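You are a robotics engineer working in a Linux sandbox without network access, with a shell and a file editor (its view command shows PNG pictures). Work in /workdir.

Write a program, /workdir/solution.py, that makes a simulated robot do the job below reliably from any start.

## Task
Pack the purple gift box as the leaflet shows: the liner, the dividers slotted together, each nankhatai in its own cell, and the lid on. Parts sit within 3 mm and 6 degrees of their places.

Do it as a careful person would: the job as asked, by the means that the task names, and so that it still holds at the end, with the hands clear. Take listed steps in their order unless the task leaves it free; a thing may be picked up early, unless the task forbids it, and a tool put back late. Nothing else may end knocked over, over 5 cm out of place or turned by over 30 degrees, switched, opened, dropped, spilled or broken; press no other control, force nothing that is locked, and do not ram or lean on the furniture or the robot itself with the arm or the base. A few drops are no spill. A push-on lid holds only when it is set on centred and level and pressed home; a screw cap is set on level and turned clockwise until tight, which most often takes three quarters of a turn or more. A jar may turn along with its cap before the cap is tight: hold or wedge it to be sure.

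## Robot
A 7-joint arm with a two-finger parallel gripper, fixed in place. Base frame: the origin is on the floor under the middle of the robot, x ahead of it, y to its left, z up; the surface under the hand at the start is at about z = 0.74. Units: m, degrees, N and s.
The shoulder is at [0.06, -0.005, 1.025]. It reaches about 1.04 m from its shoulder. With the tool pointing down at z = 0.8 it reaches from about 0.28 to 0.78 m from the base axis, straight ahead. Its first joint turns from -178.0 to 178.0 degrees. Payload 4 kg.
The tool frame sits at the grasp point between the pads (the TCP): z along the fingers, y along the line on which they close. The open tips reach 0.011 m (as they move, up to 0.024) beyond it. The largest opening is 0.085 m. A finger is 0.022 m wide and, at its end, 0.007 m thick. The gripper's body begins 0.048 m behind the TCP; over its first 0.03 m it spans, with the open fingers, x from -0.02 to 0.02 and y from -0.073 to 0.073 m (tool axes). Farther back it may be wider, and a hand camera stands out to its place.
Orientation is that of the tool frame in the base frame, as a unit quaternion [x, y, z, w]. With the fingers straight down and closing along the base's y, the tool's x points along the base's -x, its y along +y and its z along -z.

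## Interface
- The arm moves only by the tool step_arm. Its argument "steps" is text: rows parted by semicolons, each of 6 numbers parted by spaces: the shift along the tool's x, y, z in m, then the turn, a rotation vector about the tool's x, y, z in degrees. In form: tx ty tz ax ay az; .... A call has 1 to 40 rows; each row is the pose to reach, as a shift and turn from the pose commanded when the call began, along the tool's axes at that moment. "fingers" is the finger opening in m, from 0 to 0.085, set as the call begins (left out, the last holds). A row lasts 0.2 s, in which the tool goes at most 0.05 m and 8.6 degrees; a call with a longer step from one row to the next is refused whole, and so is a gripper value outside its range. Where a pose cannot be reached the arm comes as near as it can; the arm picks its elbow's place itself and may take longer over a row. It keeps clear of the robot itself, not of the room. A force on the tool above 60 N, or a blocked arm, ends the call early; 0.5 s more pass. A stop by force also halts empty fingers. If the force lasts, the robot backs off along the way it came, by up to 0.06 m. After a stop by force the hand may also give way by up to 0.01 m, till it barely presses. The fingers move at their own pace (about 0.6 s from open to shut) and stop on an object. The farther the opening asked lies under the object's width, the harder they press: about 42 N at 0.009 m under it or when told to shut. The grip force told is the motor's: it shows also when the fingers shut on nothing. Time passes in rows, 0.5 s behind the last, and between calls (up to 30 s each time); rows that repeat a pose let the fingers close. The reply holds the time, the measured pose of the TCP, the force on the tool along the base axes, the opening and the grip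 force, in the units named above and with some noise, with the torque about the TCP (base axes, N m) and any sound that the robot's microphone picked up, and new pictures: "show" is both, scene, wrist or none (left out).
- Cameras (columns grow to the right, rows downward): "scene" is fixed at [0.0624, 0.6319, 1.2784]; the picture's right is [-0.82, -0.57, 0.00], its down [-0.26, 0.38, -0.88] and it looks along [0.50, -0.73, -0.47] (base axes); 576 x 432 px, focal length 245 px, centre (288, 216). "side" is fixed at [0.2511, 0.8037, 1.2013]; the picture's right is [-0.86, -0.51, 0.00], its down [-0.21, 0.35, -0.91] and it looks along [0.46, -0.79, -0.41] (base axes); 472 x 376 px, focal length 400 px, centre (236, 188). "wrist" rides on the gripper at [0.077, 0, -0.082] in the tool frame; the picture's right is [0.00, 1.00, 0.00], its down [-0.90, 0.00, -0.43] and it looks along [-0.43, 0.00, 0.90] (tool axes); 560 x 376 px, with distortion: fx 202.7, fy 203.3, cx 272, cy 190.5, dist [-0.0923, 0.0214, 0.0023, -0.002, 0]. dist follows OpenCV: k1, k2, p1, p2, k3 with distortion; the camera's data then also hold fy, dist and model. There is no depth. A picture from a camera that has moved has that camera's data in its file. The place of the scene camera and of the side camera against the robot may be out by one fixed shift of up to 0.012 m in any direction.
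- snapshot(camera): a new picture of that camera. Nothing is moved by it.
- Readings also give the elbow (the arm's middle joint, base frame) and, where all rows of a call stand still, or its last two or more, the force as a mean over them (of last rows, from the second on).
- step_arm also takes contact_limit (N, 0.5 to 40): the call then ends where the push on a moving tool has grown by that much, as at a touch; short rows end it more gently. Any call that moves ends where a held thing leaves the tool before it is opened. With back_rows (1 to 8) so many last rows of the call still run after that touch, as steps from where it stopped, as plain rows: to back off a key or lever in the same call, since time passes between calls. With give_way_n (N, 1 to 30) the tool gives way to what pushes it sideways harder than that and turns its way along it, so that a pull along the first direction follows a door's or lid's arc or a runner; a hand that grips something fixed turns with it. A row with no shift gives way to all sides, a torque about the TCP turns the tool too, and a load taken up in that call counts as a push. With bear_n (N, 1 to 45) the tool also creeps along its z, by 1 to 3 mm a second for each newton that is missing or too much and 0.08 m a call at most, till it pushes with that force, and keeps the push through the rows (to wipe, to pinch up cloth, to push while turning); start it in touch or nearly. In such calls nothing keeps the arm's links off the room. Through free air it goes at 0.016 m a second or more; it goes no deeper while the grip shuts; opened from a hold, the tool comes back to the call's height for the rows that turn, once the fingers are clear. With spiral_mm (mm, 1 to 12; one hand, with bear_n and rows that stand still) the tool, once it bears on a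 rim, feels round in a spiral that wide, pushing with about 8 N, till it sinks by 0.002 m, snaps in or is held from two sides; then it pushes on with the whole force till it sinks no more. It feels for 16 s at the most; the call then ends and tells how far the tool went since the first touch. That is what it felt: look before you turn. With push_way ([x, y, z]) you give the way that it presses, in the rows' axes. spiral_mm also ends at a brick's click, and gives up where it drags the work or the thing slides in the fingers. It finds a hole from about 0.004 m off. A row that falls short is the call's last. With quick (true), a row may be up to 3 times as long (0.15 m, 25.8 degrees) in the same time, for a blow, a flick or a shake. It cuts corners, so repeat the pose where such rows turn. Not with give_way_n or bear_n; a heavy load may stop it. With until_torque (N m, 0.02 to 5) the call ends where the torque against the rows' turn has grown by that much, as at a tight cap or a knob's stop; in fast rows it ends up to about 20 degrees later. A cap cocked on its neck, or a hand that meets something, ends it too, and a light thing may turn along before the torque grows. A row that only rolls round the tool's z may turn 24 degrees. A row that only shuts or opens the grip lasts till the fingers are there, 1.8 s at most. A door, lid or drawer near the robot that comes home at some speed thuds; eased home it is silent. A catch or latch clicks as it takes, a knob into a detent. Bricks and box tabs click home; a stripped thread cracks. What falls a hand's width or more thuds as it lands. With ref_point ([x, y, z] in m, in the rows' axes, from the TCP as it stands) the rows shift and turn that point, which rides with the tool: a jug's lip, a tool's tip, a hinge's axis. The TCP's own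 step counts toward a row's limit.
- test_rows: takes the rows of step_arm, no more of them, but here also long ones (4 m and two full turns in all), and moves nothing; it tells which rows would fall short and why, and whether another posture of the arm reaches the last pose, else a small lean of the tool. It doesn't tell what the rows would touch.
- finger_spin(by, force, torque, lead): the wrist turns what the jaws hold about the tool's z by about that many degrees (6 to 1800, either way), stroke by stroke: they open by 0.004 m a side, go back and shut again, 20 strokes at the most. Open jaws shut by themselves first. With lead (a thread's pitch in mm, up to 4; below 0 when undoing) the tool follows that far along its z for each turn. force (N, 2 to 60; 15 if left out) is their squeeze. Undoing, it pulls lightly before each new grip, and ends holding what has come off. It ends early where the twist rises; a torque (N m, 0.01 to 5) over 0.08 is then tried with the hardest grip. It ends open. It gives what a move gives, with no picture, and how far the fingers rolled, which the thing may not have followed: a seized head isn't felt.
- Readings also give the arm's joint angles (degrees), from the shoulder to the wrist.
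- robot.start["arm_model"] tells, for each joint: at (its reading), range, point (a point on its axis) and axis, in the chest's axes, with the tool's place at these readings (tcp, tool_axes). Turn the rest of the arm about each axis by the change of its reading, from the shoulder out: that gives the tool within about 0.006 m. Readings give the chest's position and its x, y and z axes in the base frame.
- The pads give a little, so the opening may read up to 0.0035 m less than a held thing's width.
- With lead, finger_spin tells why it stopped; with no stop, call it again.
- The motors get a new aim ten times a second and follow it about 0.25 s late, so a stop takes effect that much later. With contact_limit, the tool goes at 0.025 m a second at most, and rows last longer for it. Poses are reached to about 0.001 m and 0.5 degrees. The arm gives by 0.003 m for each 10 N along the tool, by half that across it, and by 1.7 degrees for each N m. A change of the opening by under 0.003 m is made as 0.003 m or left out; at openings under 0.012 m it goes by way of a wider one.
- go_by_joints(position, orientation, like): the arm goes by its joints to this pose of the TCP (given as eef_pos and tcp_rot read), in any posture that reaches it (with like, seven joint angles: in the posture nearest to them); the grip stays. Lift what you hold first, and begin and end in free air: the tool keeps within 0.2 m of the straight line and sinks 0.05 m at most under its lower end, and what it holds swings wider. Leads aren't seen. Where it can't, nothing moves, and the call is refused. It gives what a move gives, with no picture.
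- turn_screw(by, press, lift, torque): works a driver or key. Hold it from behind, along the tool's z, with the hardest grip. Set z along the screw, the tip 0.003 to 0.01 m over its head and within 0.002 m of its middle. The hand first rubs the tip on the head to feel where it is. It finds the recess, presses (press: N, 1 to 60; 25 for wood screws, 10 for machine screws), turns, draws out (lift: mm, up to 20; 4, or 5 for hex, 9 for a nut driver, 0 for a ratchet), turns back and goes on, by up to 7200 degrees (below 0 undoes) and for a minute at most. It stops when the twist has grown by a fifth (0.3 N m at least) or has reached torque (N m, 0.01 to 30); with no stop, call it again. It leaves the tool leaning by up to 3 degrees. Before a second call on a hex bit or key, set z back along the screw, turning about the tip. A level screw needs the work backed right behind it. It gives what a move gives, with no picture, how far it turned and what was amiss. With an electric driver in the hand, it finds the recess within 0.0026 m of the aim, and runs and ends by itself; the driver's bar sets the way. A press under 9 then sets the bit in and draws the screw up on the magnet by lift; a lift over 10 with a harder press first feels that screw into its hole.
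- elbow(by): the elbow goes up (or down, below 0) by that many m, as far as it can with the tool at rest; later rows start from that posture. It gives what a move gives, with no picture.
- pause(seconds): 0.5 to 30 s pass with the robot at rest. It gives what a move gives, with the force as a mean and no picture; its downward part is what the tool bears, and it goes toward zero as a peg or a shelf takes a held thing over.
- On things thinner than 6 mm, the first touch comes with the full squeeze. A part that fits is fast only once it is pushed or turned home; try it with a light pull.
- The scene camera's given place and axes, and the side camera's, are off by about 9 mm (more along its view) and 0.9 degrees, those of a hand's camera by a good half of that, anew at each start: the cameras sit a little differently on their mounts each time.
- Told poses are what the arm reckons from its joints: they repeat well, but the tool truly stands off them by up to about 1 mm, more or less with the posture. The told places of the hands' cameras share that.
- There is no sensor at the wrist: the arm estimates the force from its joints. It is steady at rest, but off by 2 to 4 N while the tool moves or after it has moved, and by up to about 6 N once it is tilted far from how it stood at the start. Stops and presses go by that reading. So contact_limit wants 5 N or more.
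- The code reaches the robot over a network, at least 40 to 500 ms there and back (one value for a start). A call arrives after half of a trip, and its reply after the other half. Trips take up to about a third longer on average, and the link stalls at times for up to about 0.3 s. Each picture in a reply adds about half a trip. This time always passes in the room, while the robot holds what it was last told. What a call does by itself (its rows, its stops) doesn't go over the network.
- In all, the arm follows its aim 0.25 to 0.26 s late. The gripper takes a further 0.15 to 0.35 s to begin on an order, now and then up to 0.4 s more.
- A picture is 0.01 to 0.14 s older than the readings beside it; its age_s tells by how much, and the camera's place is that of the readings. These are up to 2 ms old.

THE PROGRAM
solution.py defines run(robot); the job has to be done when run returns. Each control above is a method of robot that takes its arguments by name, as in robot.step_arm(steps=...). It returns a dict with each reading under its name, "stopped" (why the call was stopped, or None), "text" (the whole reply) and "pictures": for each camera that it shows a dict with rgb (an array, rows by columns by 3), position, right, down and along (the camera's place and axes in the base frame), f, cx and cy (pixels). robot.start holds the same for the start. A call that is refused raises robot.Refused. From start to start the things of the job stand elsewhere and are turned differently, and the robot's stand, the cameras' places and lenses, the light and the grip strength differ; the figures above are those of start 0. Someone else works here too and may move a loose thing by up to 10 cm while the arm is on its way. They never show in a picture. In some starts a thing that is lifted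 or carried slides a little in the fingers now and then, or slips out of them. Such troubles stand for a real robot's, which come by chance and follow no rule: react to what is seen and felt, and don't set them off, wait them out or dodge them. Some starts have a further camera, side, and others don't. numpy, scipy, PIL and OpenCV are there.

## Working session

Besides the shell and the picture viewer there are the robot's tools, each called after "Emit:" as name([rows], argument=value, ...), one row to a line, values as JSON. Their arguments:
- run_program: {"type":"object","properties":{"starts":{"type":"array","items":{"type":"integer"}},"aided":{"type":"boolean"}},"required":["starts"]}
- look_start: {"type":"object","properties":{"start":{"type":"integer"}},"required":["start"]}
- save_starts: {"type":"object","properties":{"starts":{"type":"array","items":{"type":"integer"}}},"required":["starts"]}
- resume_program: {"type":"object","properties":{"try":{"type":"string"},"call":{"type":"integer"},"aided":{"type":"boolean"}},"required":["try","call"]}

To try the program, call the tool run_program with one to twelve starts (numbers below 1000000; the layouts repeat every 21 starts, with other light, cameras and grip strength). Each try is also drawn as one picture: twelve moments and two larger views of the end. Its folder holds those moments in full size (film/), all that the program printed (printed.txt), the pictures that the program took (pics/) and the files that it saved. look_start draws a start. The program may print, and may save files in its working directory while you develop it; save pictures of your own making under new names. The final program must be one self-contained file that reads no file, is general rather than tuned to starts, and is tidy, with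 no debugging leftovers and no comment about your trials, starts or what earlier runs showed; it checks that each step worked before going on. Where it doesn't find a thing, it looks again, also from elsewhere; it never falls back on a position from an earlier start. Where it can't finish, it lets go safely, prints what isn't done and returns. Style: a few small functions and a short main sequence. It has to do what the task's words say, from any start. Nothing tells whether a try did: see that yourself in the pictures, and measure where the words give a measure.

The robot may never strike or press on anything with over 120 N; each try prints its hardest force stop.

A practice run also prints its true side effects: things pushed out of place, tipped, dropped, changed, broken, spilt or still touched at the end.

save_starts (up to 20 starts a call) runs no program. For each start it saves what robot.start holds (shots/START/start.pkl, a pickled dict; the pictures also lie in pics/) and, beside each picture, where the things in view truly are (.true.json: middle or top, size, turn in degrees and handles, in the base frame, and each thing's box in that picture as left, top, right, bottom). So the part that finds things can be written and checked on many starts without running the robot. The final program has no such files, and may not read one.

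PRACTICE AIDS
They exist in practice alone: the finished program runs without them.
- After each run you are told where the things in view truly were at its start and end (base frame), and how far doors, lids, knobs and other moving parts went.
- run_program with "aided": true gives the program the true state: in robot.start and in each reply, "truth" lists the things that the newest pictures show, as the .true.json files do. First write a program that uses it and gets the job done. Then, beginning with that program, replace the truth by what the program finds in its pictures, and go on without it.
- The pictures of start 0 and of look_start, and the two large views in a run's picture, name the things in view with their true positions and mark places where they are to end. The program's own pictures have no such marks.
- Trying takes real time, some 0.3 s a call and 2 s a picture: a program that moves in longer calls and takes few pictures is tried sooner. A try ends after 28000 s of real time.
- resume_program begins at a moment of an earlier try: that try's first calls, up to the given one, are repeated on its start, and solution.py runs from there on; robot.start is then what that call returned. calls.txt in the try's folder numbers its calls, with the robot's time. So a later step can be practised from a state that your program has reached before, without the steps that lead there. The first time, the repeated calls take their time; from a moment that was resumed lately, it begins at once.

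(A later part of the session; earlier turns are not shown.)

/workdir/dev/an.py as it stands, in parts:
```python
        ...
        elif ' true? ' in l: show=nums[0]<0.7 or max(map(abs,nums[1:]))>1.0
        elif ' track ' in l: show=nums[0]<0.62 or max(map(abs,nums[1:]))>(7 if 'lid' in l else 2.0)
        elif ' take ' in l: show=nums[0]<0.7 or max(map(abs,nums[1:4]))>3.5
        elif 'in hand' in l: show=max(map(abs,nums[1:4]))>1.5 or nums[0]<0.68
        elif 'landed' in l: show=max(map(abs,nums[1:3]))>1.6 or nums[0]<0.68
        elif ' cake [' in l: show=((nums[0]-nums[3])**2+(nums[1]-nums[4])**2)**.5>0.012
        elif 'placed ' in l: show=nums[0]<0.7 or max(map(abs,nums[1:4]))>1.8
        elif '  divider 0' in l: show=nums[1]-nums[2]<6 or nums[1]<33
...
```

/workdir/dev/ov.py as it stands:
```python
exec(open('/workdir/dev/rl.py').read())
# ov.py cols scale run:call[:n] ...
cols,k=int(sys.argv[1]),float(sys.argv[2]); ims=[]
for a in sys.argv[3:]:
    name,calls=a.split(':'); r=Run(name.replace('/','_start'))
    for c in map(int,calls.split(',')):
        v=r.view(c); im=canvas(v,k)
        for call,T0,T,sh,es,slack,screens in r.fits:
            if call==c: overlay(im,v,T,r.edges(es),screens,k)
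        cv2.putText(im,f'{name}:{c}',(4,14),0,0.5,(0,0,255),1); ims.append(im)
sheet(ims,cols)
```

Emit:
run_program(starts=[168,174,178,179,180,181,182,183,184,185,186,187])

```text
start 168: the program ran to its end; ended at 673 s after 330 calls; force stops 0; side effects: none; picture: runs/042_start168/film.png
truly, at the start (base frame, m): gift box middle [0.728, -0.001, 0.748], turned -85.0 degrees; gold liner middle [0.55, -0.29, 0.752], turned -87.0 degrees; long divider middle [0.608, -0.007, 0.755], turned -90.0 degrees; long divider middle [0.582, -0.007, 0.755], turned -90.0 degrees; short divider middle [0.556, -0.007, 0.755], turned -90.0 degrees; short divider middle [0.53, -0.006, 0.755], turned -90.0 degrees; short divider middle [0.504, -0.006, 0.755], turned -90.0 degrees; pistachio nankhatai middle [0.98, 0.367, 0.754], turned 56.0 degrees; pistachio nankhatai middle [0.677, 0.327, 0.758], turned 120.0 degrees; pistachio nankhatai middle [0.761, 0.335, 0.758], turned -176.0 degrees; pistachio nankhatai middle [0.639, 0.432, 0.754], turned -171.0 degrees; rose nankhatai middle [0.584, 0.26, 0.758], turned -90.0 degrees; rose nankhatai middle [0.652, 0.26, 0.758], turned -90.0 degrees; rose nankhatai middle [0.728, 0.173, 0.758], turned -35.0 degrees; rose nankhatai middle [0.889, 0.313, 0.754], turned -59.0 degrees; cocoa nankhatai middle [0.58, 0.334, 0.758], turned 20.0 degrees
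truly, at the end (base frame, m): gift box middle [0.729, -0.001, 0.748], turned -86.0 degrees; gold liner middle [0.73, 0.0, 0.756], turned -86.0 degrees; long divider middle [0.755, 0.002, 0.753], turned 94.0 degrees; long divider middle [0.703, -0.002, 0.753], turned 94.0 degrees; short divider middle [0.729, 0.0, 0.753], turned -176.0 degrees; short divider middle [0.733, -0.052, 0.753], turned -176.0 degrees; short divider middle [0.725, 0.052, 0.753], turned -176.0 degrees; pistachio nankhatai middle [0.776, 0.085, 0.758], turned 84.0 degrees; pistachio nankhatai middle [0.684, -0.082, 0.758], turned 82.0 degrees; pistachio nankhatai middle [0.787, -0.074, 0.758], turned 117.0 degrees; pistachio nankhatai middle [0.671, 0.073, 0.758], turned 155.0 degrees; rose nankhatai middle [0.734, -0.077, 0.758], turned -129.0 degrees; rose nankhatai middle [0.723, 0.078, 0.758], turned -110.0 degrees; rose nankhatai middle [0.783, -0.022, 0.758], turned -47.0 degrees; rose nankhatai middle [0.675, 0.022, 0.758], turned -29.0 degrees; cocoa nankhatai middle [0.728, 0.025, 0.758], turned -47.0 degrees

start 174: the program ran to its end; ended at 634 s after 318 calls; force stops 0; side effects: none; picture: runs/042_start174/film.png
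truly, at the start (base frame, m): gift box middle [0.689, -0.064, 0.748], turned -100.0 degrees; gold liner middle [0.52, -0.328, 0.752], turned -82.0 degrees; long divider middle [0.554, -0.031, 0.755], turned -89.0 degrees; long divider middle [0.528, -0.032, 0.755], turned -89.0 degrees; short divider middle [0.502, -0.032, 0.755], turned -89.0 degrees; short divider middle [0.476, -0.033, 0.755], turned -89.0 degrees; short divider middle [0.45, -0.033, 0.755], turned -89.0 degrees; pistachio nankhatai middle [0.596, 0.42, 0.754], turned 90.0 degrees; pistachio nankhatai middle [0.43, 0.189, 0.754], turned -116.0 degrees; pistachio nankhatai middle [0.635, 0.275, 0.758], turned 71.0 degrees; pistachio nankhatai middle [0.926, 0.267, 0.754], turned 113.0 degrees; rose nankhatai middle [0.52, 0.172, 0.758], turned 6.0 degrees; rose nankhatai middle [0.602, 0.21, 0.758], turned -90.0 degrees; rose nankhatai middle [0.67, 0.21, 0.758], turned -90.0 degrees; rose nankhatai middle [0.456, 0.323, 0.754], turned -133.0 degrees; cocoa nankhatai middle [0.74, 0.251, 0.758], turned 12.0 degrees
truly, at the end (base frame, m): gift box middle [0.689, -0.064, 0.748], turned -100.0 degrees; gold liner middle [0.689, -0.065, 0.756], turned -100.0 degrees; long divider middle [0.714, -0.068, 0.753], turned 80.0 degrees; long divider middle [0.662, -0.059, 0.753], turned 80.0 degrees; short divider middle [0.688, -0.064, 0.753], turned -10.0 degrees; short divider middle [0.679, -0.115, 0.753], turned -10.0 degrees; short divider middle [0.697, -0.012, 0.753], turned -10.0 degrees; pistachio nankhatai middle [0.726, -0.149, 0.758], turned 44.0 degrees; pistachio nankhatai middle [0.623, -0.133, 0.758], turned -156.0 degrees; pistachio nankhatai middle [0.65, 0.021, 0.758], turned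 50.0 degrees; pistachio nankhatai middle [0.754, 0.003, 0.758], turned 171.0 degrees; rose nankhatai middle [0.641, -0.03, 0.758], turned -24.0 degrees; rose nankhatai middle [0.702, 0.012, 0.758], turned -107.0 degrees; rose nankhatai middle [0.735, -0.099, 0.758], turned -118.0 degrees; rose nankhatai middle [0.675, -0.141, 0.758], turned 179.0 degrees; cocoa nankhatai middle [0.743, -0.048, 0.758], turned -22.0 degrees

start 178: the program ran to its end; ended at 587 s after 317 calls; force stops 0; side effects: none; picture: runs/042_start178/film.png
truly, at the start (base frame, m): gift box middle [0.706, -0.083, 0.748], turned -89.0 degrees; gold liner middle [0.52, -0.361, 0.752], turned -90.0 degrees; long divider middle [0.553, -0.081, 0.755], turned -91.0 degrees; long divider middle [0.527, -0.081, 0.755], turned -91.0 degrees; short divider middle [0.501, -0.08, 0.755], turned -91.0 degrees; short divider middle [0.475, -0.08, 0.755], turned -91.0 degrees; short divider middle [0.449, -0.079, 0.755], turned -91.0 degrees; pistachio nankhatai middle [0.534, 0.23, 0.758], turned -90.0 degrees; pistachio nankhatai middle [0.602, 0.23, 0.758], turned -90.0 degrees; pistachio nankhatai middle [0.67, 0.23, 0.758], turned -90.0 degrees; pistachio nankhatai middle [0.738, 0.23, 0.758], turned -90.0 degrees; rose nankhatai middle [0.528, 0.122, 0.758], turned -102.0 degrees; rose nankhatai middle [0.602, 0.16, 0.758], turned -90.0 degrees; rose nankhatai middle [0.447, 0.264, 0.754], turned -133.0 degrees; rose nankhatai middle [0.737, 0.101, 0.758], turned -43.0 degrees; cocoa nankhatai middle [0.595, 0.394, 0.754], turned -98.0 degrees
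truly, at the end (base frame, m): gift box middle [0.706, -0.083, 0.748], turned -89.0 degrees; gold liner middle [0.706, -0.083, 0.756], turned -89.0 degrees; long divider middle [0.732, -0.083, 0.753], turned -89.0 degrees; long divider middle [0.68, -0.084, 0.753], turned -89.0 degrees; short divider middle [0.706, -0.084, 0.753], turned 1.0 degrees; short divider middle [0.707, -0.135, 0.753], turned 1.0 degrees; short divider middle [0.705, -0.032, 0.753], turned 1.0 degrees; pistachio nankhatai middle [0.655, -0.163, 0.758], turned -132.0 degrees; pistachio nankhatai middle [0.652, -0.007, 0.758], turned -113.0 degrees; pistachio nankhatai middle [0.759, -0.161, 0.758], turned -125.0 degrees; pistachio nankhatai middle [0.757, -0.005, 0.758], turned -108.0 degrees; rose nankhatai middle [0.708, -0.161, 0.758], turned -133.0 degrees; rose nankhatai middle [0.705, -0.006, 0.758], turned -105.0 degrees; rose nankhatai middle [0.653, -0.059, 0.758], turned -168.0 degrees; rose nankhatai middle [0.759, -0.109, 0.758], turned -51.0 degrees; cocoa nankhatai middle [0.705, -0.058, 0.758], turned -180.0 degrees

start 179: the program ran to its end; ended at 1103 s after 432 calls; force stops 0; side effects: none; picture: runs/042_start179/film.png
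truly, at the start (base frame, m): gift box middle [0.744, -0.145, 0.748], turned -90.0 degrees; gold liner middle [0.573, -0.435, 0.752], turned -92.0 degrees; long divider middle [0.605, -0.158, 0.755], turned -82.0 degrees; long divider middle [0.579, -0.162, 0.755], turned -82.0 degrees; short divider middle [0.553, -0.165, 0.755], turned -82.0 degrees; short divider middle [0.527, -0.169, 0.755], turned -82.0 degrees; short divider middle [0.502, -0.173, 0.755], turned -82.0 degrees; pistachio nankhatai middle [0.643, 0.294, 0.754], turned -71.0 degrees; pistachio nankhatai middle [0.575, 0.042, 0.758], turned -175.0 degrees; pistachio nankhatai middle [0.981, 0.194, 0.754], turned 159.0 degrees; pistachio nankhatai middle [0.745, 0.182, 0.758], turned 93.0 degrees; rose nankhatai middle [0.492, 0.032, 0.754], turned -100.0 degrees; rose nankhatai middle [0.652, 0.11, 0.758], turned -90.0 degrees; rose nankhatai middle [0.72, 0.11, 0.758], turned -90.0 degrees; rose nankhatai middle [0.587, 0.134, 0.758], turned -79.0 degrees; cocoa nankhatai middle [0.49, 0.143, 0.754], turned 56.0 degrees
truly, at the end (base frame, m): gift box middle [0.757, -0.146, 0.748], turned -90.0 degrees; gold liner middle [0.757, -0.146, 0.756], turned -90.0 degrees; long divider middle [0.783, -0.145, 0.753], turned -90.0 degrees; long divider middle [0.731, -0.145, 0.753], turned -90.0 degrees; short divider middle [0.758, -0.145, 0.753], turned 0.0 degrees; short divider middle [0.757, -0.197, 0.753], turned 0.0 degrees; short divider middle [0.757, -0.093, 0.753], turned 0.0 degrees; pistachio nankhatai middle [0.705, -0.068, 0.758], turned -100.0 degrees; pistachio nankhatai middle [0.705, -0.223, 0.758], turned 165.0 degrees; pistachio nankhatai middle [0.808, -0.067, 0.758],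 turned -168.0 degrees; pistachio nankhatai middle [0.809, -0.223, 0.758], turned 34.0 degrees; rose nankhatai middle [0.706, -0.119, 0.758], turned -117.0 degrees; rose nankhatai middle [0.757, -0.067, 0.758], turned -101.0 degrees; rose nankhatai middle [0.809, -0.172, 0.758], turned -117.0 degrees; rose nankhatai middle [0.757, -0.224, 0.758], turned -125.0 degrees; cocoa nankhatai middle [0.704, -0.172, 0.758], turned 20.0 degrees

start 180: the program ran to its end; ended at 692 s after 348 calls; force stops 0; side effects: none; picture: runs/042_start180/film.png
truly, at the start (base frame, m): gift box middle [0.716, 0.051, 0.748], turned -37.0 degrees; gold liner middle [0.777, -0.269, 0.752], turned -47.0 degrees; long divider middle [0.604, -0.03, 0.755], turned -45.0 degrees; long divider middle [0.585, -0.048, 0.755], turned -45.0 degrees; short divider middle [0.567, -0.066, 0.755], turned -45.0 degrees; short divider middle [0.549, -0.085, 0.755], turned -45.0 degrees; short divider middle [0.53, -0.103, 0.755], turned -45.0 degrees; pistachio nankhatai middle [0.309, 0.111, 0.754], turned -108.0 degrees; pistachio nankhatai middle [0.586, 0.536, 0.754], turned -36.0 degrees; pistachio nankhatai middle [0.26, 0.195, 0.754], turned 138.0 degrees; pistachio nankhatai middle [0.506, 0.32, 0.758], turned 43.0 degrees; rose nankhatai middle [0.361, 0.066, 0.754], turned 131.0 degrees; rose nankhatai middle [0.454, 0.185, 0.758], turned -45.0 degrees; rose nankhatai middle [0.379, 0.143, 0.758], turned -128.0 degrees; rose nankhatai middle [0.55, 0.281, 0.758], turned -45.0 degrees; cocoa nankhatai middle [0.455, 0.088, 0.758], turned -45.0 degrees
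truly, at the end (base frame, m): gift box middle [0.716, 0.051, 0.748], turned -37.0 degrees; gold liner middle [0.716, 0.051, 0.756], turned -37.0 degrees; long divider middle [0.732, 0.072, 0.753], turned -37.0 degrees; long divider middle [0.7, 0.03, 0.753], turned -37.0 degrees; short divider middle [0.715, 0.051, 0.753], turned 53.0 degrees; short divider middle [0.757, 0.02, 0.753], turned 53.0 degrees; short divider middle [0.674, 0.083, 0.753], turned 53.0 degrees; pistachio nankhatai middle [0.81, 0.045, 0.758], turned -13.0 degrees; pistachio nankhatai middle [0.623, 0.057, 0.758], turned -71.0 degrees; pistachio nankhatai middle [0.686, 0.139, 0.758], turned -20.0 degrees; pistachio nankhatai middle [0.747, -0.037, 0.758], turned 29.0 degrees; rose nankhatai middle [0.664, 0.025, 0.758], turned 172.0 degrees; rose nankhatai middle [0.654, 0.098, 0.758], turned -109.0 degrees; rose nankhatai middle [0.778, 0.004, 0.758], turned -159.0 degrees; rose nankhatai middle [0.768, 0.078, 0.758], turned -25.0 degrees; cocoa nankhatai middle [0.736, 0.036, 0.758], turned -49.0 degrees

start 181: the program ran to its end; ended at 616 s after 323 calls; force stops 0; side effects: none; picture: runs/042_start181/film.png
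truly, at the start (base frame, m): gift box middle [0.686, 0.068, 0.748], turned -50.0 degrees; gold liner middle [0.762, -0.251, 0.752], turned -36.0 degrees; long divider middle [0.604, -0.03, 0.755], turned -45.0 degrees; long divider middle [0.585, -0.048, 0.755], turned -45.0 degrees; short divider middle [0.567, -0.066, 0.755], turned -45.0 degrees; short divider middle [0.549, -0.085, 0.755], turned -45.0 degrees; short divider middle [0.53, -0.103, 0.755], turned -45.0 degrees; pistachio nankhatai middle [0.6, 0.25, 0.758], turned -126.0 degrees; pistachio nankhatai middle [0.598, 0.473, 0.754], turned -22.0 degrees; pistachio nankhatai middle [0.554, 0.178, 0.758], turned 31.0 degrees; pistachio nankhatai middle [0.47, 0.31, 0.758], turned -150.0 degrees; rose nankhatai middle [0.259, 0.338, 0.754], turned -156.0 degrees; rose nankhatai middle [0.454, 0.185, 0.758], turned -45.0 degrees; rose nankhatai middle [0.502, 0.233, 0.758], turned -45.0 degrees; rose nankhatai middle [0.558, 0.401, 0.754], turned 151.0 degrees; cocoa nankhatai middle [0.301, 0.262, 0.754], turned 35.0 degrees
truly, at the end (base frame, m): gift box middle [0.686, 0.068, 0.748], turned -50.0 degrees; gold liner middle [0.687, 0.068, 0.756], turned -50.0 degrees; long divider middle [0.706, 0.084, 0.753], turned -50.0 degrees; long divider middle [0.666, 0.051, 0.753], turned -50.0 degrees; short divider middle [0.686, 0.068, 0.753], turned 40.0 degrees; short divider middle [0.72, 0.028, 0.753], turned 40.0 degrees; short divider middle [0.653, 0.108, 0.753], turned 40.0 degrees; pistachio nankhatai middle [0.775, 0.041, 0.758], turned -155.0 degrees; pistachio nankhatai middle [0.676, 0.16, 0.758], turned -52.0 degrees; pistachio nankhatai middle [0.597, 0.095, 0.758], turned 21.0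 degrees; pistachio nankhatai middle [0.695, -0.025, 0.758], turned 165.0 degrees; rose nankhatai middle [0.63, 0.055, 0.758], turned -173.0 degrees; rose nankhatai middle [0.736, 0.009, 0.758], turned -121.0 degrees; rose nankhatai middle [0.636, 0.128, 0.758], turned -125.0 degrees; rose nankhatai middle [0.743, 0.08, 0.758], turned 151.0 degrees; cocoa nankhatai middle [0.71, 0.121, 0.758], turned 29.0 degrees

start 182: the program ran to its end; ended at 620 s after 325 calls; force stops 0; side effects: none; picture: runs/042_start182/film.png
truly, at the start (base frame, m): gift box middle [0.767, -0.005, 0.748], turned -47.0 degrees; gold liner middle [0.854, -0.344, 0.752], turned -47.0 degrees; long divider middle [0.694, -0.12, 0.755], turned -46.0 degrees; long divider middle [0.675, -0.139, 0.755], turned -46.0 degrees; short divider middle [0.656, -0.157, 0.755], turned -46.0 degrees; short divider middle [0.638, -0.175, 0.755], turned -46.0 degrees; short divider middle [0.619, -0.193, 0.755], turned -46.0 degrees; pistachio nankhatai middle [0.396, 0.231, 0.754], turned 119.0 degrees; pistachio nankhatai middle [0.489, -0.057, 0.754], turned 75.0 degrees; pistachio nankhatai middle [0.398, 0.025, 0.754], turned -158.0 degrees; pistachio nankhatai middle [0.537, 0.252, 0.758], turned -31.0 degrees; rose nankhatai middle [0.426, 0.122, 0.758], turned 75.0 degrees; rose nankhatai middle [0.525, 0.115, 0.758], turned -45.0 degrees; rose nankhatai middle [0.352, 0.167, 0.754], turned -74.0 degrees; rose nankhatai middle [0.621, 0.211, 0.758], turned -45.0 degrees; cocoa nankhatai middle [0.549, 0.03, 0.758], turned -122.0 degrees
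truly, at the end (base frame, m): gift box middle [0.767, -0.005, 0.748], turned -47.0 degrees; gold liner middle [0.767, -0.005, 0.756], turned -47.0 degrees; long divider middle [0.786, 0.013, 0.753], turned -47.0 degrees; long divider middle [0.748, -0.023, 0.753], turned -47.0 degrees; short divider middle [0.767, -0.005, 0.753], turned 43.0 degrees; short divider middle [0.802, -0.043, 0.753], turned 43.0 degrees; short divider middle [0.732, 0.033, 0.753], turned 43.0 degrees; pistachio nankhatai middle [0.675, 0.017, 0.758], turned 79.0 degrees; pistachio nankhatai middle [0.857, -0.027, 0.758], turned 78.0 degrees; pistachio nankhatai middle [0.782, -0.097, 0.758], turned -167.0 degrees; pistachio nankhatai middle [0.754, 0.086, 0.758], turned -45.0 degrees; rose nankhatai middle [0.819, -0.062, 0.758], turned 39.0 degrees; rose nankhatai middle [0.715, 0.052, 0.758], turned -106.0 degrees; rose nankhatai middle [0.71, -0.021, 0.758], turned -60.0 degrees; rose nankhatai middle [0.823, 0.01, 0.758], turned -68.0 degrees; cocoa nankhatai middle [0.786, -0.025, 0.758], turned -127.0 degrees

start 183: the program ran to its end; ended at 592 s after 319 calls; force stops 0; side effects: none; picture: runs/042_start183/film.png
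truly, at the start (base frame, m): gift box middle [0.7, -0.093, 0.748], turned -93.0 degrees; gold liner middle [0.507, -0.402, 0.752], turned -87.0 degrees; long divider middle [0.556, -0.113, 0.755], turned -93.0 degrees; long divider middle [0.53, -0.111, 0.755], turned -93.0 degrees; short divider middle [0.504, -0.11, 0.755], turned -93.0 degrees; short divider middle [0.478, -0.108, 0.755], turned -93.0 degrees; short divider middle [0.452, -0.107, 0.755], turned -93.0 degrees; pistachio nankhatai middle [0.519, 0.323, 0.754], turned 88.0 degrees; pistachio nankhatai middle [0.653, 0.221, 0.758], turned -75.0 degrees; pistachio nankhatai middle [0.811, 0.263, 0.754], turned 70.0 degrees; pistachio nankhatai middle [0.618, 0.337, 0.754], turned 137.0 degrees; rose nankhatai middle [0.536, 0.079, 0.758], turned 105.0 degrees; rose nankhatai middle [0.602, 0.16, 0.758], turned -90.0 degrees; rose nankhatai middle [0.45, 0.079, 0.754], turned 76.0 degrees; rose nankhatai middle [0.738, 0.16, 0.758], turned -90.0 degrees; cocoa nankhatai middle [0.446, 0.175, 0.754], turned -173.0 degrees
truly, at the end (base frame, m): gift box middle [0.701, -0.093, 0.748], turned -93.0 degrees; gold liner middle [0.701, -0.092, 0.756], turned -93.0 degrees; long divider middle [0.727, -0.094, 0.753], turned -93.0 degrees; long divider middle [0.675, -0.091, 0.753], turned -93.0 degrees; short divider middle [0.701, -0.092, 0.753], turned -3.0 degrees; short divider middle [0.697, -0.144, 0.753], turned -3.0 degrees; short divider middle [0.703, -0.04, 0.753], turned -3.0 degrees; pistachio nankhatai middle [0.645, -0.168, 0.758], turned 37.0 degrees; pistachio nankhatai middle [0.654, -0.012, 0.758], turned -101.0 degrees; pistachio nankhatai middle [0.757, -0.017, 0.758], turned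 94.0 degrees; pistachio nankhatai middle [0.748, -0.174, 0.758], turned 85.0 degrees; rose nankhatai middle [0.696, -0.171, 0.758], turned 78.0 degrees; rose nankhatai middle [0.705, -0.015, 0.758], turned -109.0 degrees; rose nankhatai middle [0.65, -0.063, 0.758], turned 59.0 degrees; rose nankhatai middle [0.752, -0.121, 0.758], turned -104.0 degrees; cocoa nankhatai middle [0.646, -0.115, 0.758], turned 160.0 degrees

start 184: the program ran to its end; ended at 648 s after 334 calls; force stops 0; side effects: none; picture: runs/042_start184/film.png
truly, at the start (base frame, m): gift box middle [0.695, -0.11, 0.748], turned -98.0 degrees; gold liner middle [0.515, -0.4, 0.752], turned -90.0 degrees; long divider middle [0.556, -0.098, 0.755], turned -90.0 degrees; long divider middle [0.53, -0.098, 0.755], turned -90.0 degrees; short divider middle [0.504, -0.098, 0.755], turned -90.0 degrees; short divider middle [0.478, -0.098, 0.755], turned -90.0 degrees; short divider middle [0.452, -0.098, 0.755], turned -90.0 degrees; pistachio nankhatai middle [0.534, 0.23, 0.758], turned -90.0 degrees; pistachio nankhatai middle [0.58, 0.091, 0.758], turned 153.0 degrees; pistachio nankhatai middle [0.67, 0.23, 0.758], turned -90.0 degrees; pistachio nankhatai middle [0.75, 0.145, 0.758], turned -43.0 degrees; rose nankhatai middle [0.534, 0.16, 0.758], turned -90.0 degrees; rose nankhatai middle [0.602, 0.16, 0.758], turned -90.0 degrees; rose nankhatai middle [0.735, 0.237, 0.758], turned 127.0 degrees; rose nankhatai middle [0.448, 0.151, 0.754], turned -21.0 degrees; cocoa nankhatai middle [0.674, 0.115, 0.758], turned -81.0 degrees
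truly, at the end (base frame, m): gift box middle [0.695, -0.11, 0.748], turned -98.0 degrees; gold liner middle [0.695, -0.11, 0.756], turned -98.0 degrees; long divider middle [0.72, -0.114, 0.753], turned -98.0 degrees; long divider middle [0.669, -0.106, 0.753], turned -98.0 degrees; short divider middle [0.695, -0.11, 0.753], turned -8.0 degrees; short divider middle [0.687, -0.161, 0.753], turned -8.0 degrees; short divider middle [0.702, -0.059, 0.753], turned -8.0 degrees; pistachio nankhatai middle [0.655, -0.026, 0.758], turned -164.0 degrees; pistachio nankhatai middle [0.632, -0.179, 0.758], turned 121.0 degrees; pistachio nankhatai middle [0.735, -0.195, 0.758], turned -119.0 degrees; pistachio nankhatai middle [0.758, -0.04, 0.758], turned -65.0 degrees; rose nankhatai middle [0.685, -0.188, 0.758], turned -132.0 degrees; rose nankhatai middle [0.706, -0.033, 0.758], turned -114.0 degrees; rose nankhatai middle [0.743, -0.143, 0.758], turned 98.0 degrees; rose nankhatai middle [0.648, -0.077, 0.758], turned -66.0 degrees; cocoa nankhatai middle [0.75, -0.092, 0.758], turned -101.0 degrees

start 185: the program ran to its end; ended at 593 s after 313 calls; force stops 0; side effects: none; picture: runs/042_start185/film.png
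truly, at the start (base frame, m): gift box middle [0.638, 0.032, 0.748], turned -101.0 degrees; gold liner middle [0.471, -0.233, 0.752], turned -98.0 degrees; long divider middle [0.502, 0.052, 0.755], turned -87.0 degrees; long divider middle [0.476, 0.05, 0.755], turned -87.0 degrees; short divider middle [0.45, 0.049, 0.755], turned -87.0 degrees; short divider middle [0.424, 0.047, 0.755], turned -87.0 degrees; short divider middle [0.398, 0.045, 0.755], turned -87.0 degrees; pistachio nankhatai middle [0.484, 0.38, 0.758], turned -90.0 degrees; pistachio nankhatai middle [0.56, 0.535, 0.754], turned -81.0 degrees; pistachio nankhatai middle [0.484, 0.491, 0.754], turned 120.0 degrees; pistachio nankhatai middle [0.483, 0.24, 0.758], turned -174.0 degrees; rose nankhatai middle [0.484, 0.31, 0.758], turned -90.0 degrees; rose nankhatai middle [0.552, 0.31, 0.758], turned -90.0 degrees; rose nankhatai middle [0.609, 0.351, 0.758], turned -4.0 degrees; rose nankhatai middle [0.691, 0.251, 0.758], turned -179.0 degrees; cocoa nankhatai middle [0.393, 0.251, 0.754], turned -115.0 degrees
truly, at the end (base frame, m): gift box middle [0.639, 0.032, 0.748], turned -101.0 degrees; gold liner middle [0.639, 0.032, 0.756], turned -101.0 degrees; long divider middle [0.664, 0.028, 0.753], turned -101.0 degrees; long divider middle [0.613, 0.037, 0.753], turned -101.0 degrees; short divider middle [0.639, 0.033, 0.753], turned 169.0 degrees; short divider middle [0.629, -0.018, 0.753], turned 169.0 degrees; short divider middle [0.648, 0.084, 0.753], turned 169.0 degrees; pistachio nankhatai middle [0.602, 0.118, 0.758], turned -112.0 degrees; pistachio nankhatai middle [0.705, 0.099, 0.758], turned -105.0 degrees; pistachio nankhatai middle [0.676, -0.054, 0.758], turned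 61.0 degrees; pistachio nankhatai middle [0.572, -0.035, 0.758], turned 145.0 degrees; rose nankhatai middle [0.592, 0.067, 0.758], turned -131.0 degrees; rose nankhatai middle [0.623, -0.044, 0.758], turned -135.0 degrees; rose nankhatai middle [0.654, 0.109, 0.758], turned 24.0 degrees; rose nankhatai middle [0.684, -0.002, 0.758], turned 149.0 degrees; cocoa nankhatai middle [0.582, 0.017, 0.758], turned -161.0 degrees

start 186: the program ran to its end; ended at 619 s after 324 calls; force stops 0; side effects: none; picture: runs/042_start186/film.png
truly, at the start (base frame, m): gift box middle [0.707, 0.073, 0.748], turned -42.0 degrees; gold liner middle [0.764, -0.235, 0.752], turned -40.0 degrees; long divider middle [0.618, -0.046, 0.755], turned -45.0 degrees; long divider middle [0.6, -0.065, 0.755], turned -45.0 degrees; short divider middle [0.581, -0.083, 0.755], turned -45.0 degrees; short divider middle [0.563, -0.101, 0.755], turned -45.0 degrees; short divider middle [0.544, -0.12, 0.755], turned -45.0 degrees; pistachio nankhatai middle [0.438, -0.009, 0.754], turned -55.0 degrees; pistachio nankhatai middle [0.404, 0.235, 0.758], turned -45.0 degrees; pistachio nankhatai middle [0.453, 0.283, 0.758], turned -45.0 degrees; pistachio nankhatai middle [0.293, 0.317, 0.754], turned 157.0 degrees; rose nankhatai middle [0.406, 0.137, 0.758], turned -45.0 degrees; rose nankhatai middle [0.454, 0.185, 0.758], turned -45.0 degrees; rose nankhatai middle [0.313, 0.103, 0.754], turned 165.0 degrees; rose nankhatai middle [0.489, 0.342, 0.758], turned -6.0 degrees; cocoa nankhatai middle [0.465, 0.074, 0.758], turned 158.0 degrees
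truly, at the end (base frame, m): gift box middle [0.707, 0.073, 0.748], turned -42.0 degrees; gold liner middle [0.707, 0.073, 0.756], turned -42.0 degrees; long divider middle [0.689, 0.053, 0.753], turned -42.0 degrees; short divider middle [0.707, 0.073, 0.753], turned 48.0 degrees; short divider middle [0.745, 0.038, 0.753], turned 48.0 degrees; short divider middle [0.668, 0.108, 0.753], turned 48.0 degrees; pistachio nankhatai middle [0.73, -0.019, 0.758], turned -54.0 degrees; pistachio nankhatai middle [0.8, 0.058, 0.758], turned -76.0 degrees; pistachio nankhatai middle [0.684, 0.163, 0.758], turned -61.0 degrees; pistachio nankhatai middle [0.614, 0.087, 0.758], turned 104.0 degrees; rose nankhatai middle [0.765, 0.02, 0.758], turned -110.0 degrees; rose nankhatai middle [0.649, 0.124, 0.758], turned -114.0 degrees; rose nankhatai middle [0.654, 0.052, 0.758], turned -52.0 degrees; rose nankhatai middle [0.762, 0.095, 0.758], turned 3.0 degrees; cocoa nankhatai middle [0.691, 0.016, 0.758], turned -167.0 degrees; cocoa nankhatai middle [0.722, 0.129, 0.758], turned 141.0 degrees

start 187: the program ran to its end; ended at 704 s after 371 calls; force stops 0; side effects: none; picture: runs/042_start187/film.png
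truly, at the start (base frame, m): gift box middle [0.658, -0.17, 0.748], turned -93.0 degrees; gold liner middle [0.454, -0.404, 0.752], turned -92.0 degrees; long divider middle [0.506, -0.148, 0.755], turned -90.0 degrees; long divider middle [0.48, -0.148, 0.755], turned -90.0 degrees; short divider middle [0.454, -0.148, 0.755], turned -90.0 degrees; short divider middle [0.428, -0.148, 0.755], turned -90.0 degrees; short divider middle [0.402, -0.148, 0.755], turned -90.0 degrees; pistachio nankhatai middle [0.383, 0.202, 0.754], turned 39.0 degrees; pistachio nankhatai middle [0.669, 0.197, 0.758], turned 162.0 degrees; pistachio nankhatai middle [0.405, 0.044, 0.754], turned -13.0 degrees; pistachio nankhatai middle [0.404, 0.111, 0.754], turned -166.0 degrees; rose nankhatai middle [0.608, 0.166, 0.758], turned -87.0 degrees; rose nankhatai middle [0.552, 0.11, 0.758], turned -90.0 degrees; rose nankhatai middle [0.62, 0.11, 0.758], turned -90.0 degrees; rose nankhatai middle [0.688, 0.11, 0.758], turned -90.0 degrees; cocoa nankhatai middle [0.569, 0.334, 0.754], turned -26.0 degrees
truly, at the end (base frame, m): gift box middle [0.658, -0.17, 0.748], turned -93.0 degrees; gold liner middle [0.659, -0.17, 0.756], turned -93.0 degrees; long divider middle [0.685, -0.172, 0.753], turned -93.0 degrees; long divider middle [0.633, -0.169, 0.753], turned -93.0 degrees; short divider middle [0.659, -0.17, 0.753], turned -3.0 degrees; short divider middle [0.656, -0.222, 0.753], turned -3.0 degrees; short divider middle [0.662, -0.118, 0.753], turned -3.0 degrees; pistachio nankhatai middle [0.705, -0.252, 0.758], turned 0.0 degrees; pistachio nankhatai middle [0.714, -0.097, 0.758], turned 112.0 degrees; pistachio nankhatai middle [0.602, -0.246, 0.758], turned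 -64.0 degrees; pistachio nankhatai middle [0.612, -0.09, 0.758], turned 171.0 degrees; rose nankhatai middle [0.664, -0.093, 0.758], turned -106.0 degrees; rose nankhatai middle [0.609, -0.142, 0.758], turned -104.0 degrees; rose nankhatai middle [0.654, -0.249, 0.758], turned -64.0 degrees; rose nankhatai middle [0.71, -0.2, 0.758], turned -106.0 degrees; cocoa nankhatai middle [0.657, -0.197, 0.758], turned -107.0 degrees
```

```bash
cd /workdir && sed -i "s/show=nums\[0\]<0.62 or max(map(abs,nums\[1:\]))>(7 if 'lid' in l else 2.0)/show=0<nums[0]<0.45 or max(map(abs,nums[1:]))>(16 if 'lid' in l else 2.0)/; s/show=nums\[0\]<0.7 or max(map(abs,nums\[1:4\]))>3.5/show=nums[0]<0.5 or max(map(abs,nums[1:4]))>3.5/; s/show=nums\[0\]<0.7 or max(map(abs,nums\[1:4\]))>1.8/show=nums[0]<0.5 or max(map(abs,nums[1:4]))>1.8/; s/>1.6 or nums/>1.9 or nums/" dev/an.py; python3 dev/an.py 042 | cut -c1-170; grep -c "Stopped" runs/042*/notes.txt | tr '\n' ' '
```

```text
##### 042_start168
[148] == pistachio nankhatai in row 3, column 4
[149] plan [inf]
[184] landed 0.86517644 [ 2.399 -1.434 28. ]
[184] == rose nankhatai in row 1, column 3
[196] track liner 0.40 [ 0.219 -0.351 0. ] 0.02 0.0
[249] == cocoa nankhatai in row 1, column 2
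[257] track liner 0.40 [-0.662 -0.335 0. ] -0.16 0.0
[312] == lid
[313] track lid 1.00 [-17.817 10.935 0.765] -0.05 0.1
[328] true? 1.00 [-0.786 -1.446 0.743] [0.036 0.05 0.09 ]
##### 042_start174
[10] == liner
[15] held 0.53 [-0.108 0.743 0. ] [-0. -0. -0.11]
[105] == pistachio nankhatai in row 1, column 1
[121] landed 0.67621565 [-0.332 0.45 28. ]
[152] == pistachio nankhatai in row 3, column 4
[161] track liner 0.28 [ 0.029 0.341 -0. ] 0.09 0.0
[200] == rose nankhatai in row 2, column 4
[210] track liner 0.37 [ 0.241 -0.365 0. ] 0.02 0.0
[302] == lid
[316] true? 1.00 [ 0.421 -1.162 0.834] [ 0.161 -0.034 0.193]
##### 042_start178
[296] == lid
[303] held 1.00 [0.384 0.412 0.474] [-0.215 -0.403 -2.149]
[311] STOP stopped in row 10: the force on the tool changed by as much as was asked [-1.1, 1.0, 0.9] [0.618 0.347 2.811]
[315] true? 1.00 [ 1.068 -0.705 0.634] [ 0.107 -0.014 -0.267]
##### 042_start179
[25] == long divider
[32] STOP stopped in row 5: the held thing left the tool [0.2, -1.7, -0.9] [-31.703 -3.156 29.6 ]
[32] TROUBLE long divider: it slipped out of the fingers
[36] placed 0.09 [2.499 0.1 1.717]
[36] NOT DONE
[49] track liner 1.00 [ 7.169 -0.447 -0. ] 0.32 0.0
[57] STOP stopped in row 2: the force on the tool changed by as much as was asked [0.5, -1.1, 2.4] [1.215 0.118 9.589]
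[58] STOP stopped in row 2: the force on the tool changed by as much as was asked [-0.1, -1.1, 2.8] [ 1.515 -0.082 9.389]
[62] track liner 1.00 [ 3.08 -0.583 -0. ] -0.35 0.0
[149] STOP stopped in row 8: the force on the tool changed by as much as was asked [-1.1, -0.2, 1.2] [ 0.74 -0.29 19.136]
##### 042_start180
[39] == long divider
[45] STOP stopped in row 4: the held thing left the tool [-1.0, -0.6, -0.3] [0.086 0.491 0.034]
[45] TROUBLE long divider: it slipped out of the fingers
[49] placed 0.05 [8.302 2.606 0.016]
[49] NOT DONE
[150] == pistachio nankhatai in row 1, column 4
[168] landed 0.6622392 [-0.549 -0.103 28. ]
##### 042_start181
[202] == rose nankhatai in row 2, column 4
[212] track liner 0.00 [ 2.036 -1.961 0. ] 0.14 0.0
[233] == cocoa nankhatai in row 1, column 2
[245] track liner 0.30 [-0.148 -0.39 0. ] -0.08 0.0
[302] == lid
[303] track lid 1.00 [-21.542 -4.543 1.017] 0.02 0.1
[317] STOP stopped in row 10: the force on the tool changed by as much as was asked [1.6, -0.4, -0.5] [ 0.391 -0.245 2.876]
[321] true? 1.00 [-0.39 -1.039 0.742] [0.039 0.027 0.168]
##### 042_start182
[135] == pistachio nankhatai in row 3, column 1
[147] track liner 0.40 [ 0.188 -0.279 0. ] 0.01 0.0
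[153] == pistachio nankhatai in row 3, column 4
[171] landed 0.8634399 [-2.119 -0.09 28. ]
[207] == rose nankhatai in row 2, column 4
[219] track liner 0.00 [ 7.556 -8.099 0. ] 0.11 0.0
[305] == lid
[323] true? 1.00 [-0.739 -1.076 0.539] [-0.094 0.104 -0.005]
##### 042_start183
[38] == long divider
[52] held 1.00 [ 0. 0.026 -2.639] [-0. -0. 0.103]
[70] == short divider
[77] held 1.00 [ 0. 0.037 -2.995] [-0. 0. 0.205]
[86] == short divider
[93] held 1.00 [ 0. 0.002 -2.739] [-0. 0. 0.065]
[132] == pistachio nankhatai in row 3, column 1
[142] track liner 0.39 [ 0.23 -0. -0. ] 0.08 0.0
[301] == lid
[306] held 0.69 [-1.418 -0.711 0. ] [-0. 0. -0.046]
[308] held 1.00 [0.887 0.576 0.825] [-0.27 -0.435 -2.735]
##### 042_start184
[133] == pistachio nankhatai in row 1, column 4
[135] again 0.36897895 False
[135] TROUBLE pistachio nankhatai in row 1, column 4: it is no longer where it was
[139] landed 0.46337712 False
[139] NOT DONE
[140] NOTE gone from [0.534 0.23 0.744]
[316] == lid
[321] held 0.59 [-0.79 0.453 0. ] [0. 0. 0.031]
##### 042_start185
##### 042_start186
[10] == liner
[15] held 0.48 [-0.404 0.226 0. ] [-0. 0. -0.102]
[17] held 0.97 [-1.155 0.169 -7.418] [ 0. -0. -0.385]
[55] == short divider
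[62] held 1.00 [ 0. -0.016 -1.746] [ 0. -0. -0.005]
[69] == short divider
[84] placed 1.00 [1.482 0.861 2.137]
[153] == pistachio nankhatai in row 3, column 4
[155] again 0.3907654 False
[155] TROUBLE pistachio nankhatai in row 3, column 4: it is no longer where it was
[159] landed 0.24772729 False
[159] NOT DONE
[160] NOTE gone from [0.453 0.282 0.744]
##### 042_start187
[97] == short divider
[103] STOP stopped in row 4: the held thing left the tool [0.4, -1.1, -1.8] [-0.318 0.109 0.234]
[103] TROUBLE short divider: it slipped out of the fingers
[107] placed 0.07 [5.298 3.633 1.312]
[107] NOT DONE
[172] == pistachio nankhatai in row 3, column 1
[174] again 0.35302526 False
[174] TROUBLE pistachio nankhatai in row 3, column 1: it is no longer where it was
[178] landed 0.3689973 False
[178] NOT DONE
[179] NOTE gone from [0.383 0.201 0.74 ]
[351] == lid
[369] true? 1.00 [ 0.231 -1.216 0.711] [ 0.064 -0.049 -0.02 ]
runs/042_start168/notes.txt:0 runs/042_start174/notes.txt:0 runs/042_start178/notes.txt:0 runs/042_start179/notes.txt:0 runs/042_start180/notes.txt:0 runs/042_start181/notes.txt:0 runs/042_start182/notes.txt:0 runs/042_start183/notes.txt:0 runs/042_start184/notes.txt:0 runs/042_start185/notes.txt:0 runs/042_start186/notes.txt:0 runs/042_start187/notes.txt:0 
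```

View /workdir/runs/042_start186/film.png

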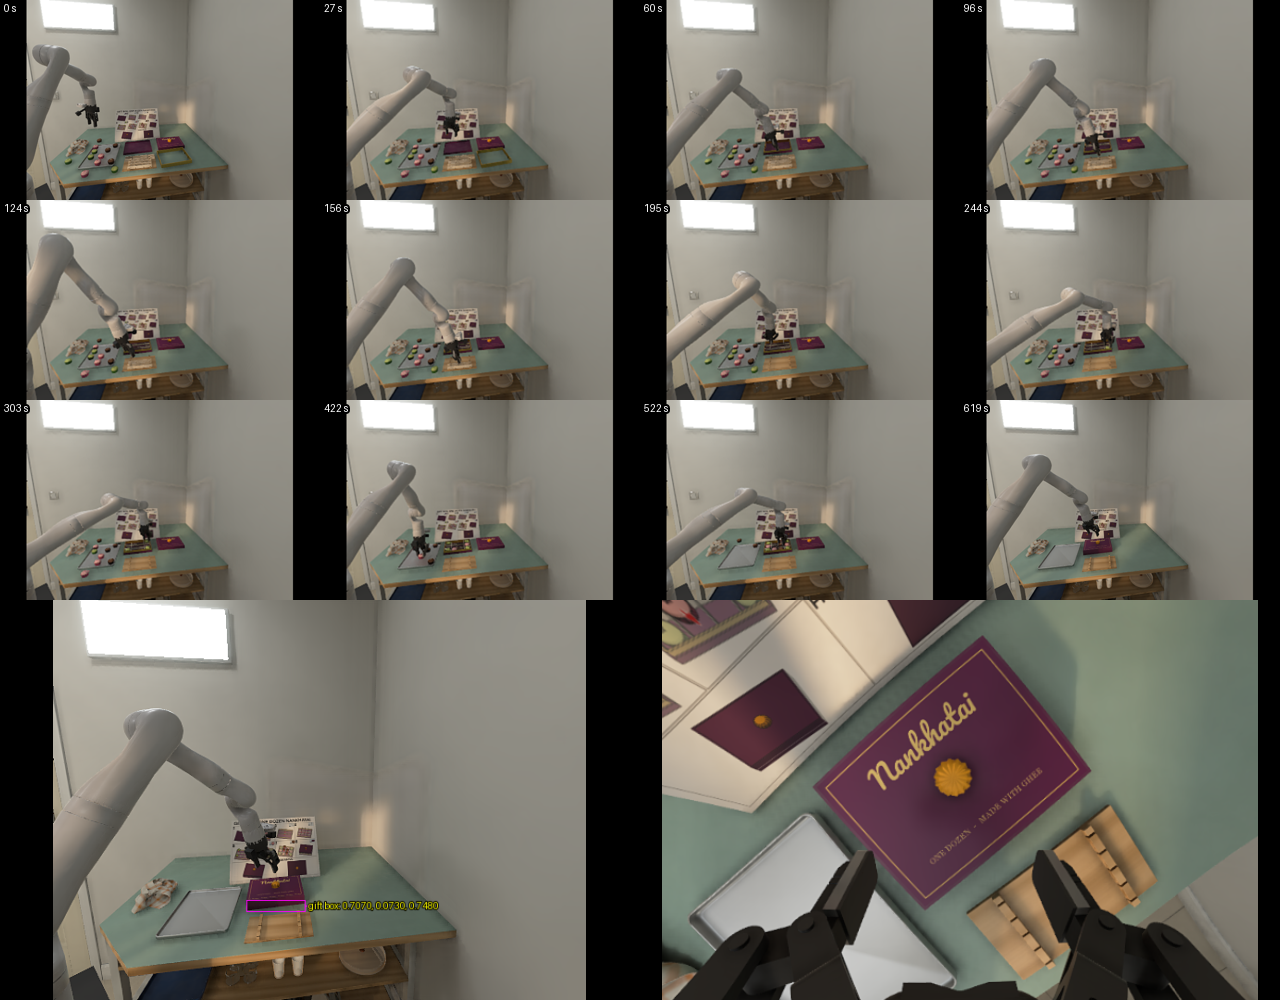

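```bash
cd /workdir && n=$(grep "== lid" runs/042_start186/notes.txt | tr -d '[' | cut -d']' -f1); python3 dev/ov.py 2 1.2 042/186:$n,15 042/174:15 042/168:184; python3 dev/land2.py 42 | tail -8 | cut -c1-160
```

```text
144
mean [ 0.012  0.257  0.037  0.217 -0.093  0.01  11.532    nan 41.387] 
sd [0.115 0.226 0.576 0.537 0.389 0.336 2.104   nan 0.301]
landing pct [0.559 1.25  1.93  2.795]
corr 0.0681847527247421 0.36857298169673613 0.49331524615387257
[-0.   0.4  2.7 -0.7  0.4 -0.3 12.1 60.  40.6] 042_start168 177 184 pist 3, column 4
[-0.1  0.2  1.2  1.8  0.5 -0.5 13.2  0.4 41. ] 042_start182 165 171 pist 3, column 4/workdir/dev/land2.py:16: RuntimeWarning: invalid value encountered in arccos
  off=W[:3,:3]@np.r_[nums[1:3],0]; s=np.r_[st[:2],0]; lean=np.degrees(np.arccos(-T[2,2]))
```

View /workdir/v/a.png

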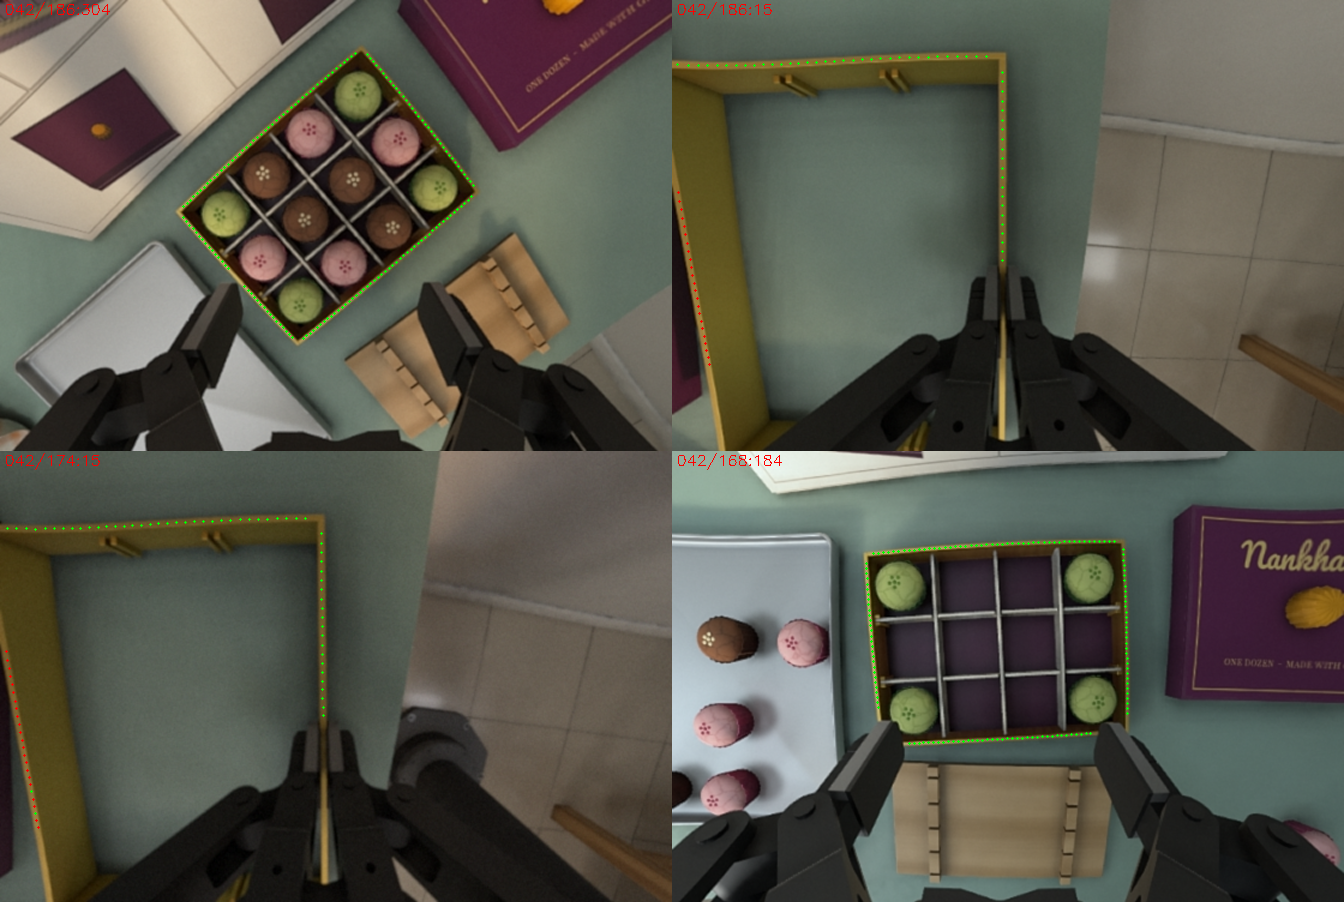

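```bash
cd /workdir && cat dev/land2.py; cat dev/land3.py | head -40
```

```text
exec(open('/workdir/dev/rl.py').read())
import re
rows=[]
for d in sorted(glob.glob('/workdir/runs/0*')):
    if int(d[14:17])<int(sys.argv[1]): continue
    try: L=open(d+'/notes.txt').read().splitlines(); r=Run(d[14:])
    except Exception: continue
    ih=st=None
    for l in L:
        nums=[float(x) for x in re.findall(r'-?\d+\.\d*(?:e-?\d+)?',l)]
        if '==' in l: ih=st=None; cur=l
        if 'in hand' in l and len(nums)>=6: ih=nums; ci=int(l[1:l.index(']')])
        if '  set [' in l: st=nums; cs=int(l[1:l.index(']')])
        if 'landed' in l and len(nums)>=4 and ih and st:
            c=int(l[1:l.index(']')]); W=r.where(c)['liner']; T=tool_of(r.log[cs][2]); y=T[:3,1]; x=np.cross(y,-UP); x/=norm(x)
            off=W[:3,:3]@np.r_[nums[1:3],0]; s=np.r_[st[:2],0]; lean=np.degrees(np.arccos(-T[2,2]))
            rows.append((ih[1],ih[2],off@x,off@y,s@x,s@y,st[3],lean,ih[4]*1e3,d[14:],ci,c,cur[cur.index('==')+3:][:4]+cur[-12:]))
A=np.array([r[:9] for r in rows]); print(len(A)); print('mean',A.mean(0),'\nsd',A.std(0)); n=np.hypot(A[:,2],A[:,3]); print('landing pct',np.percentile(n,[50,90,99,100]))
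print('corr',np.corrcoef(A[:,0],A[:,2]-A[:,4])[0,1],np.corrcoef(A[:,1],A[:,3]-A[:,5])[0,1], np.corrcoef(A[:,2],A[:,4])[0,1])
for r,k in zip(rows,n):
    if k>1.9 or abs(r[0])>1.2: print(np.round(r[:9],1),*r[9:])
exec(open('/workdir/dev/rl.py').read())
import re
rows=[]
for d in sorted(glob.glob('/workdir/runs/0*')):
    if int(d[14:17])<int(sys.argv[1]): continue
    try: L=open(d+'/notes.txt').read().splitlines(); r=Run(d[14:])
    except Exception: continue
    st=None
    for l in L:
        nums=[float(x) for x in re.findall(r'-?\d+\.\d*(?:e-?\d+)?',l)]
        if '==' in l: st=None
        if '  set [' in l: st=nums; cs=int(l[1:l.index(']')])
        if 'track liner' in l and st:
            T=tool_of(r.log[cs][2]); b=r.bench(cs); b.cakes=[]; clear=-Relief(b,T[:3,3]).rise(at(T,hand_points(0.044)),1)
            rows.append((st[2]-28-st[3],st[3],np.hypot(*nums[1:3]),clear*1e3,r.log[cs][2]['wrist_force'][2]-r.log[cs-1][2]['wrist_force'][2],d[14:],cs)); st=None
A=np.array([r[:5] for r in rows]); print(len(A)); print('mean',A.mean(0),'\nsd',A.std(0),'\nmin',A.min(0),'\nmax',A.max(0))
for r in rows:
    if r[2]>1.1 or r[3]<0.1: print(np.round(r[:5],1),*r[5:])
```

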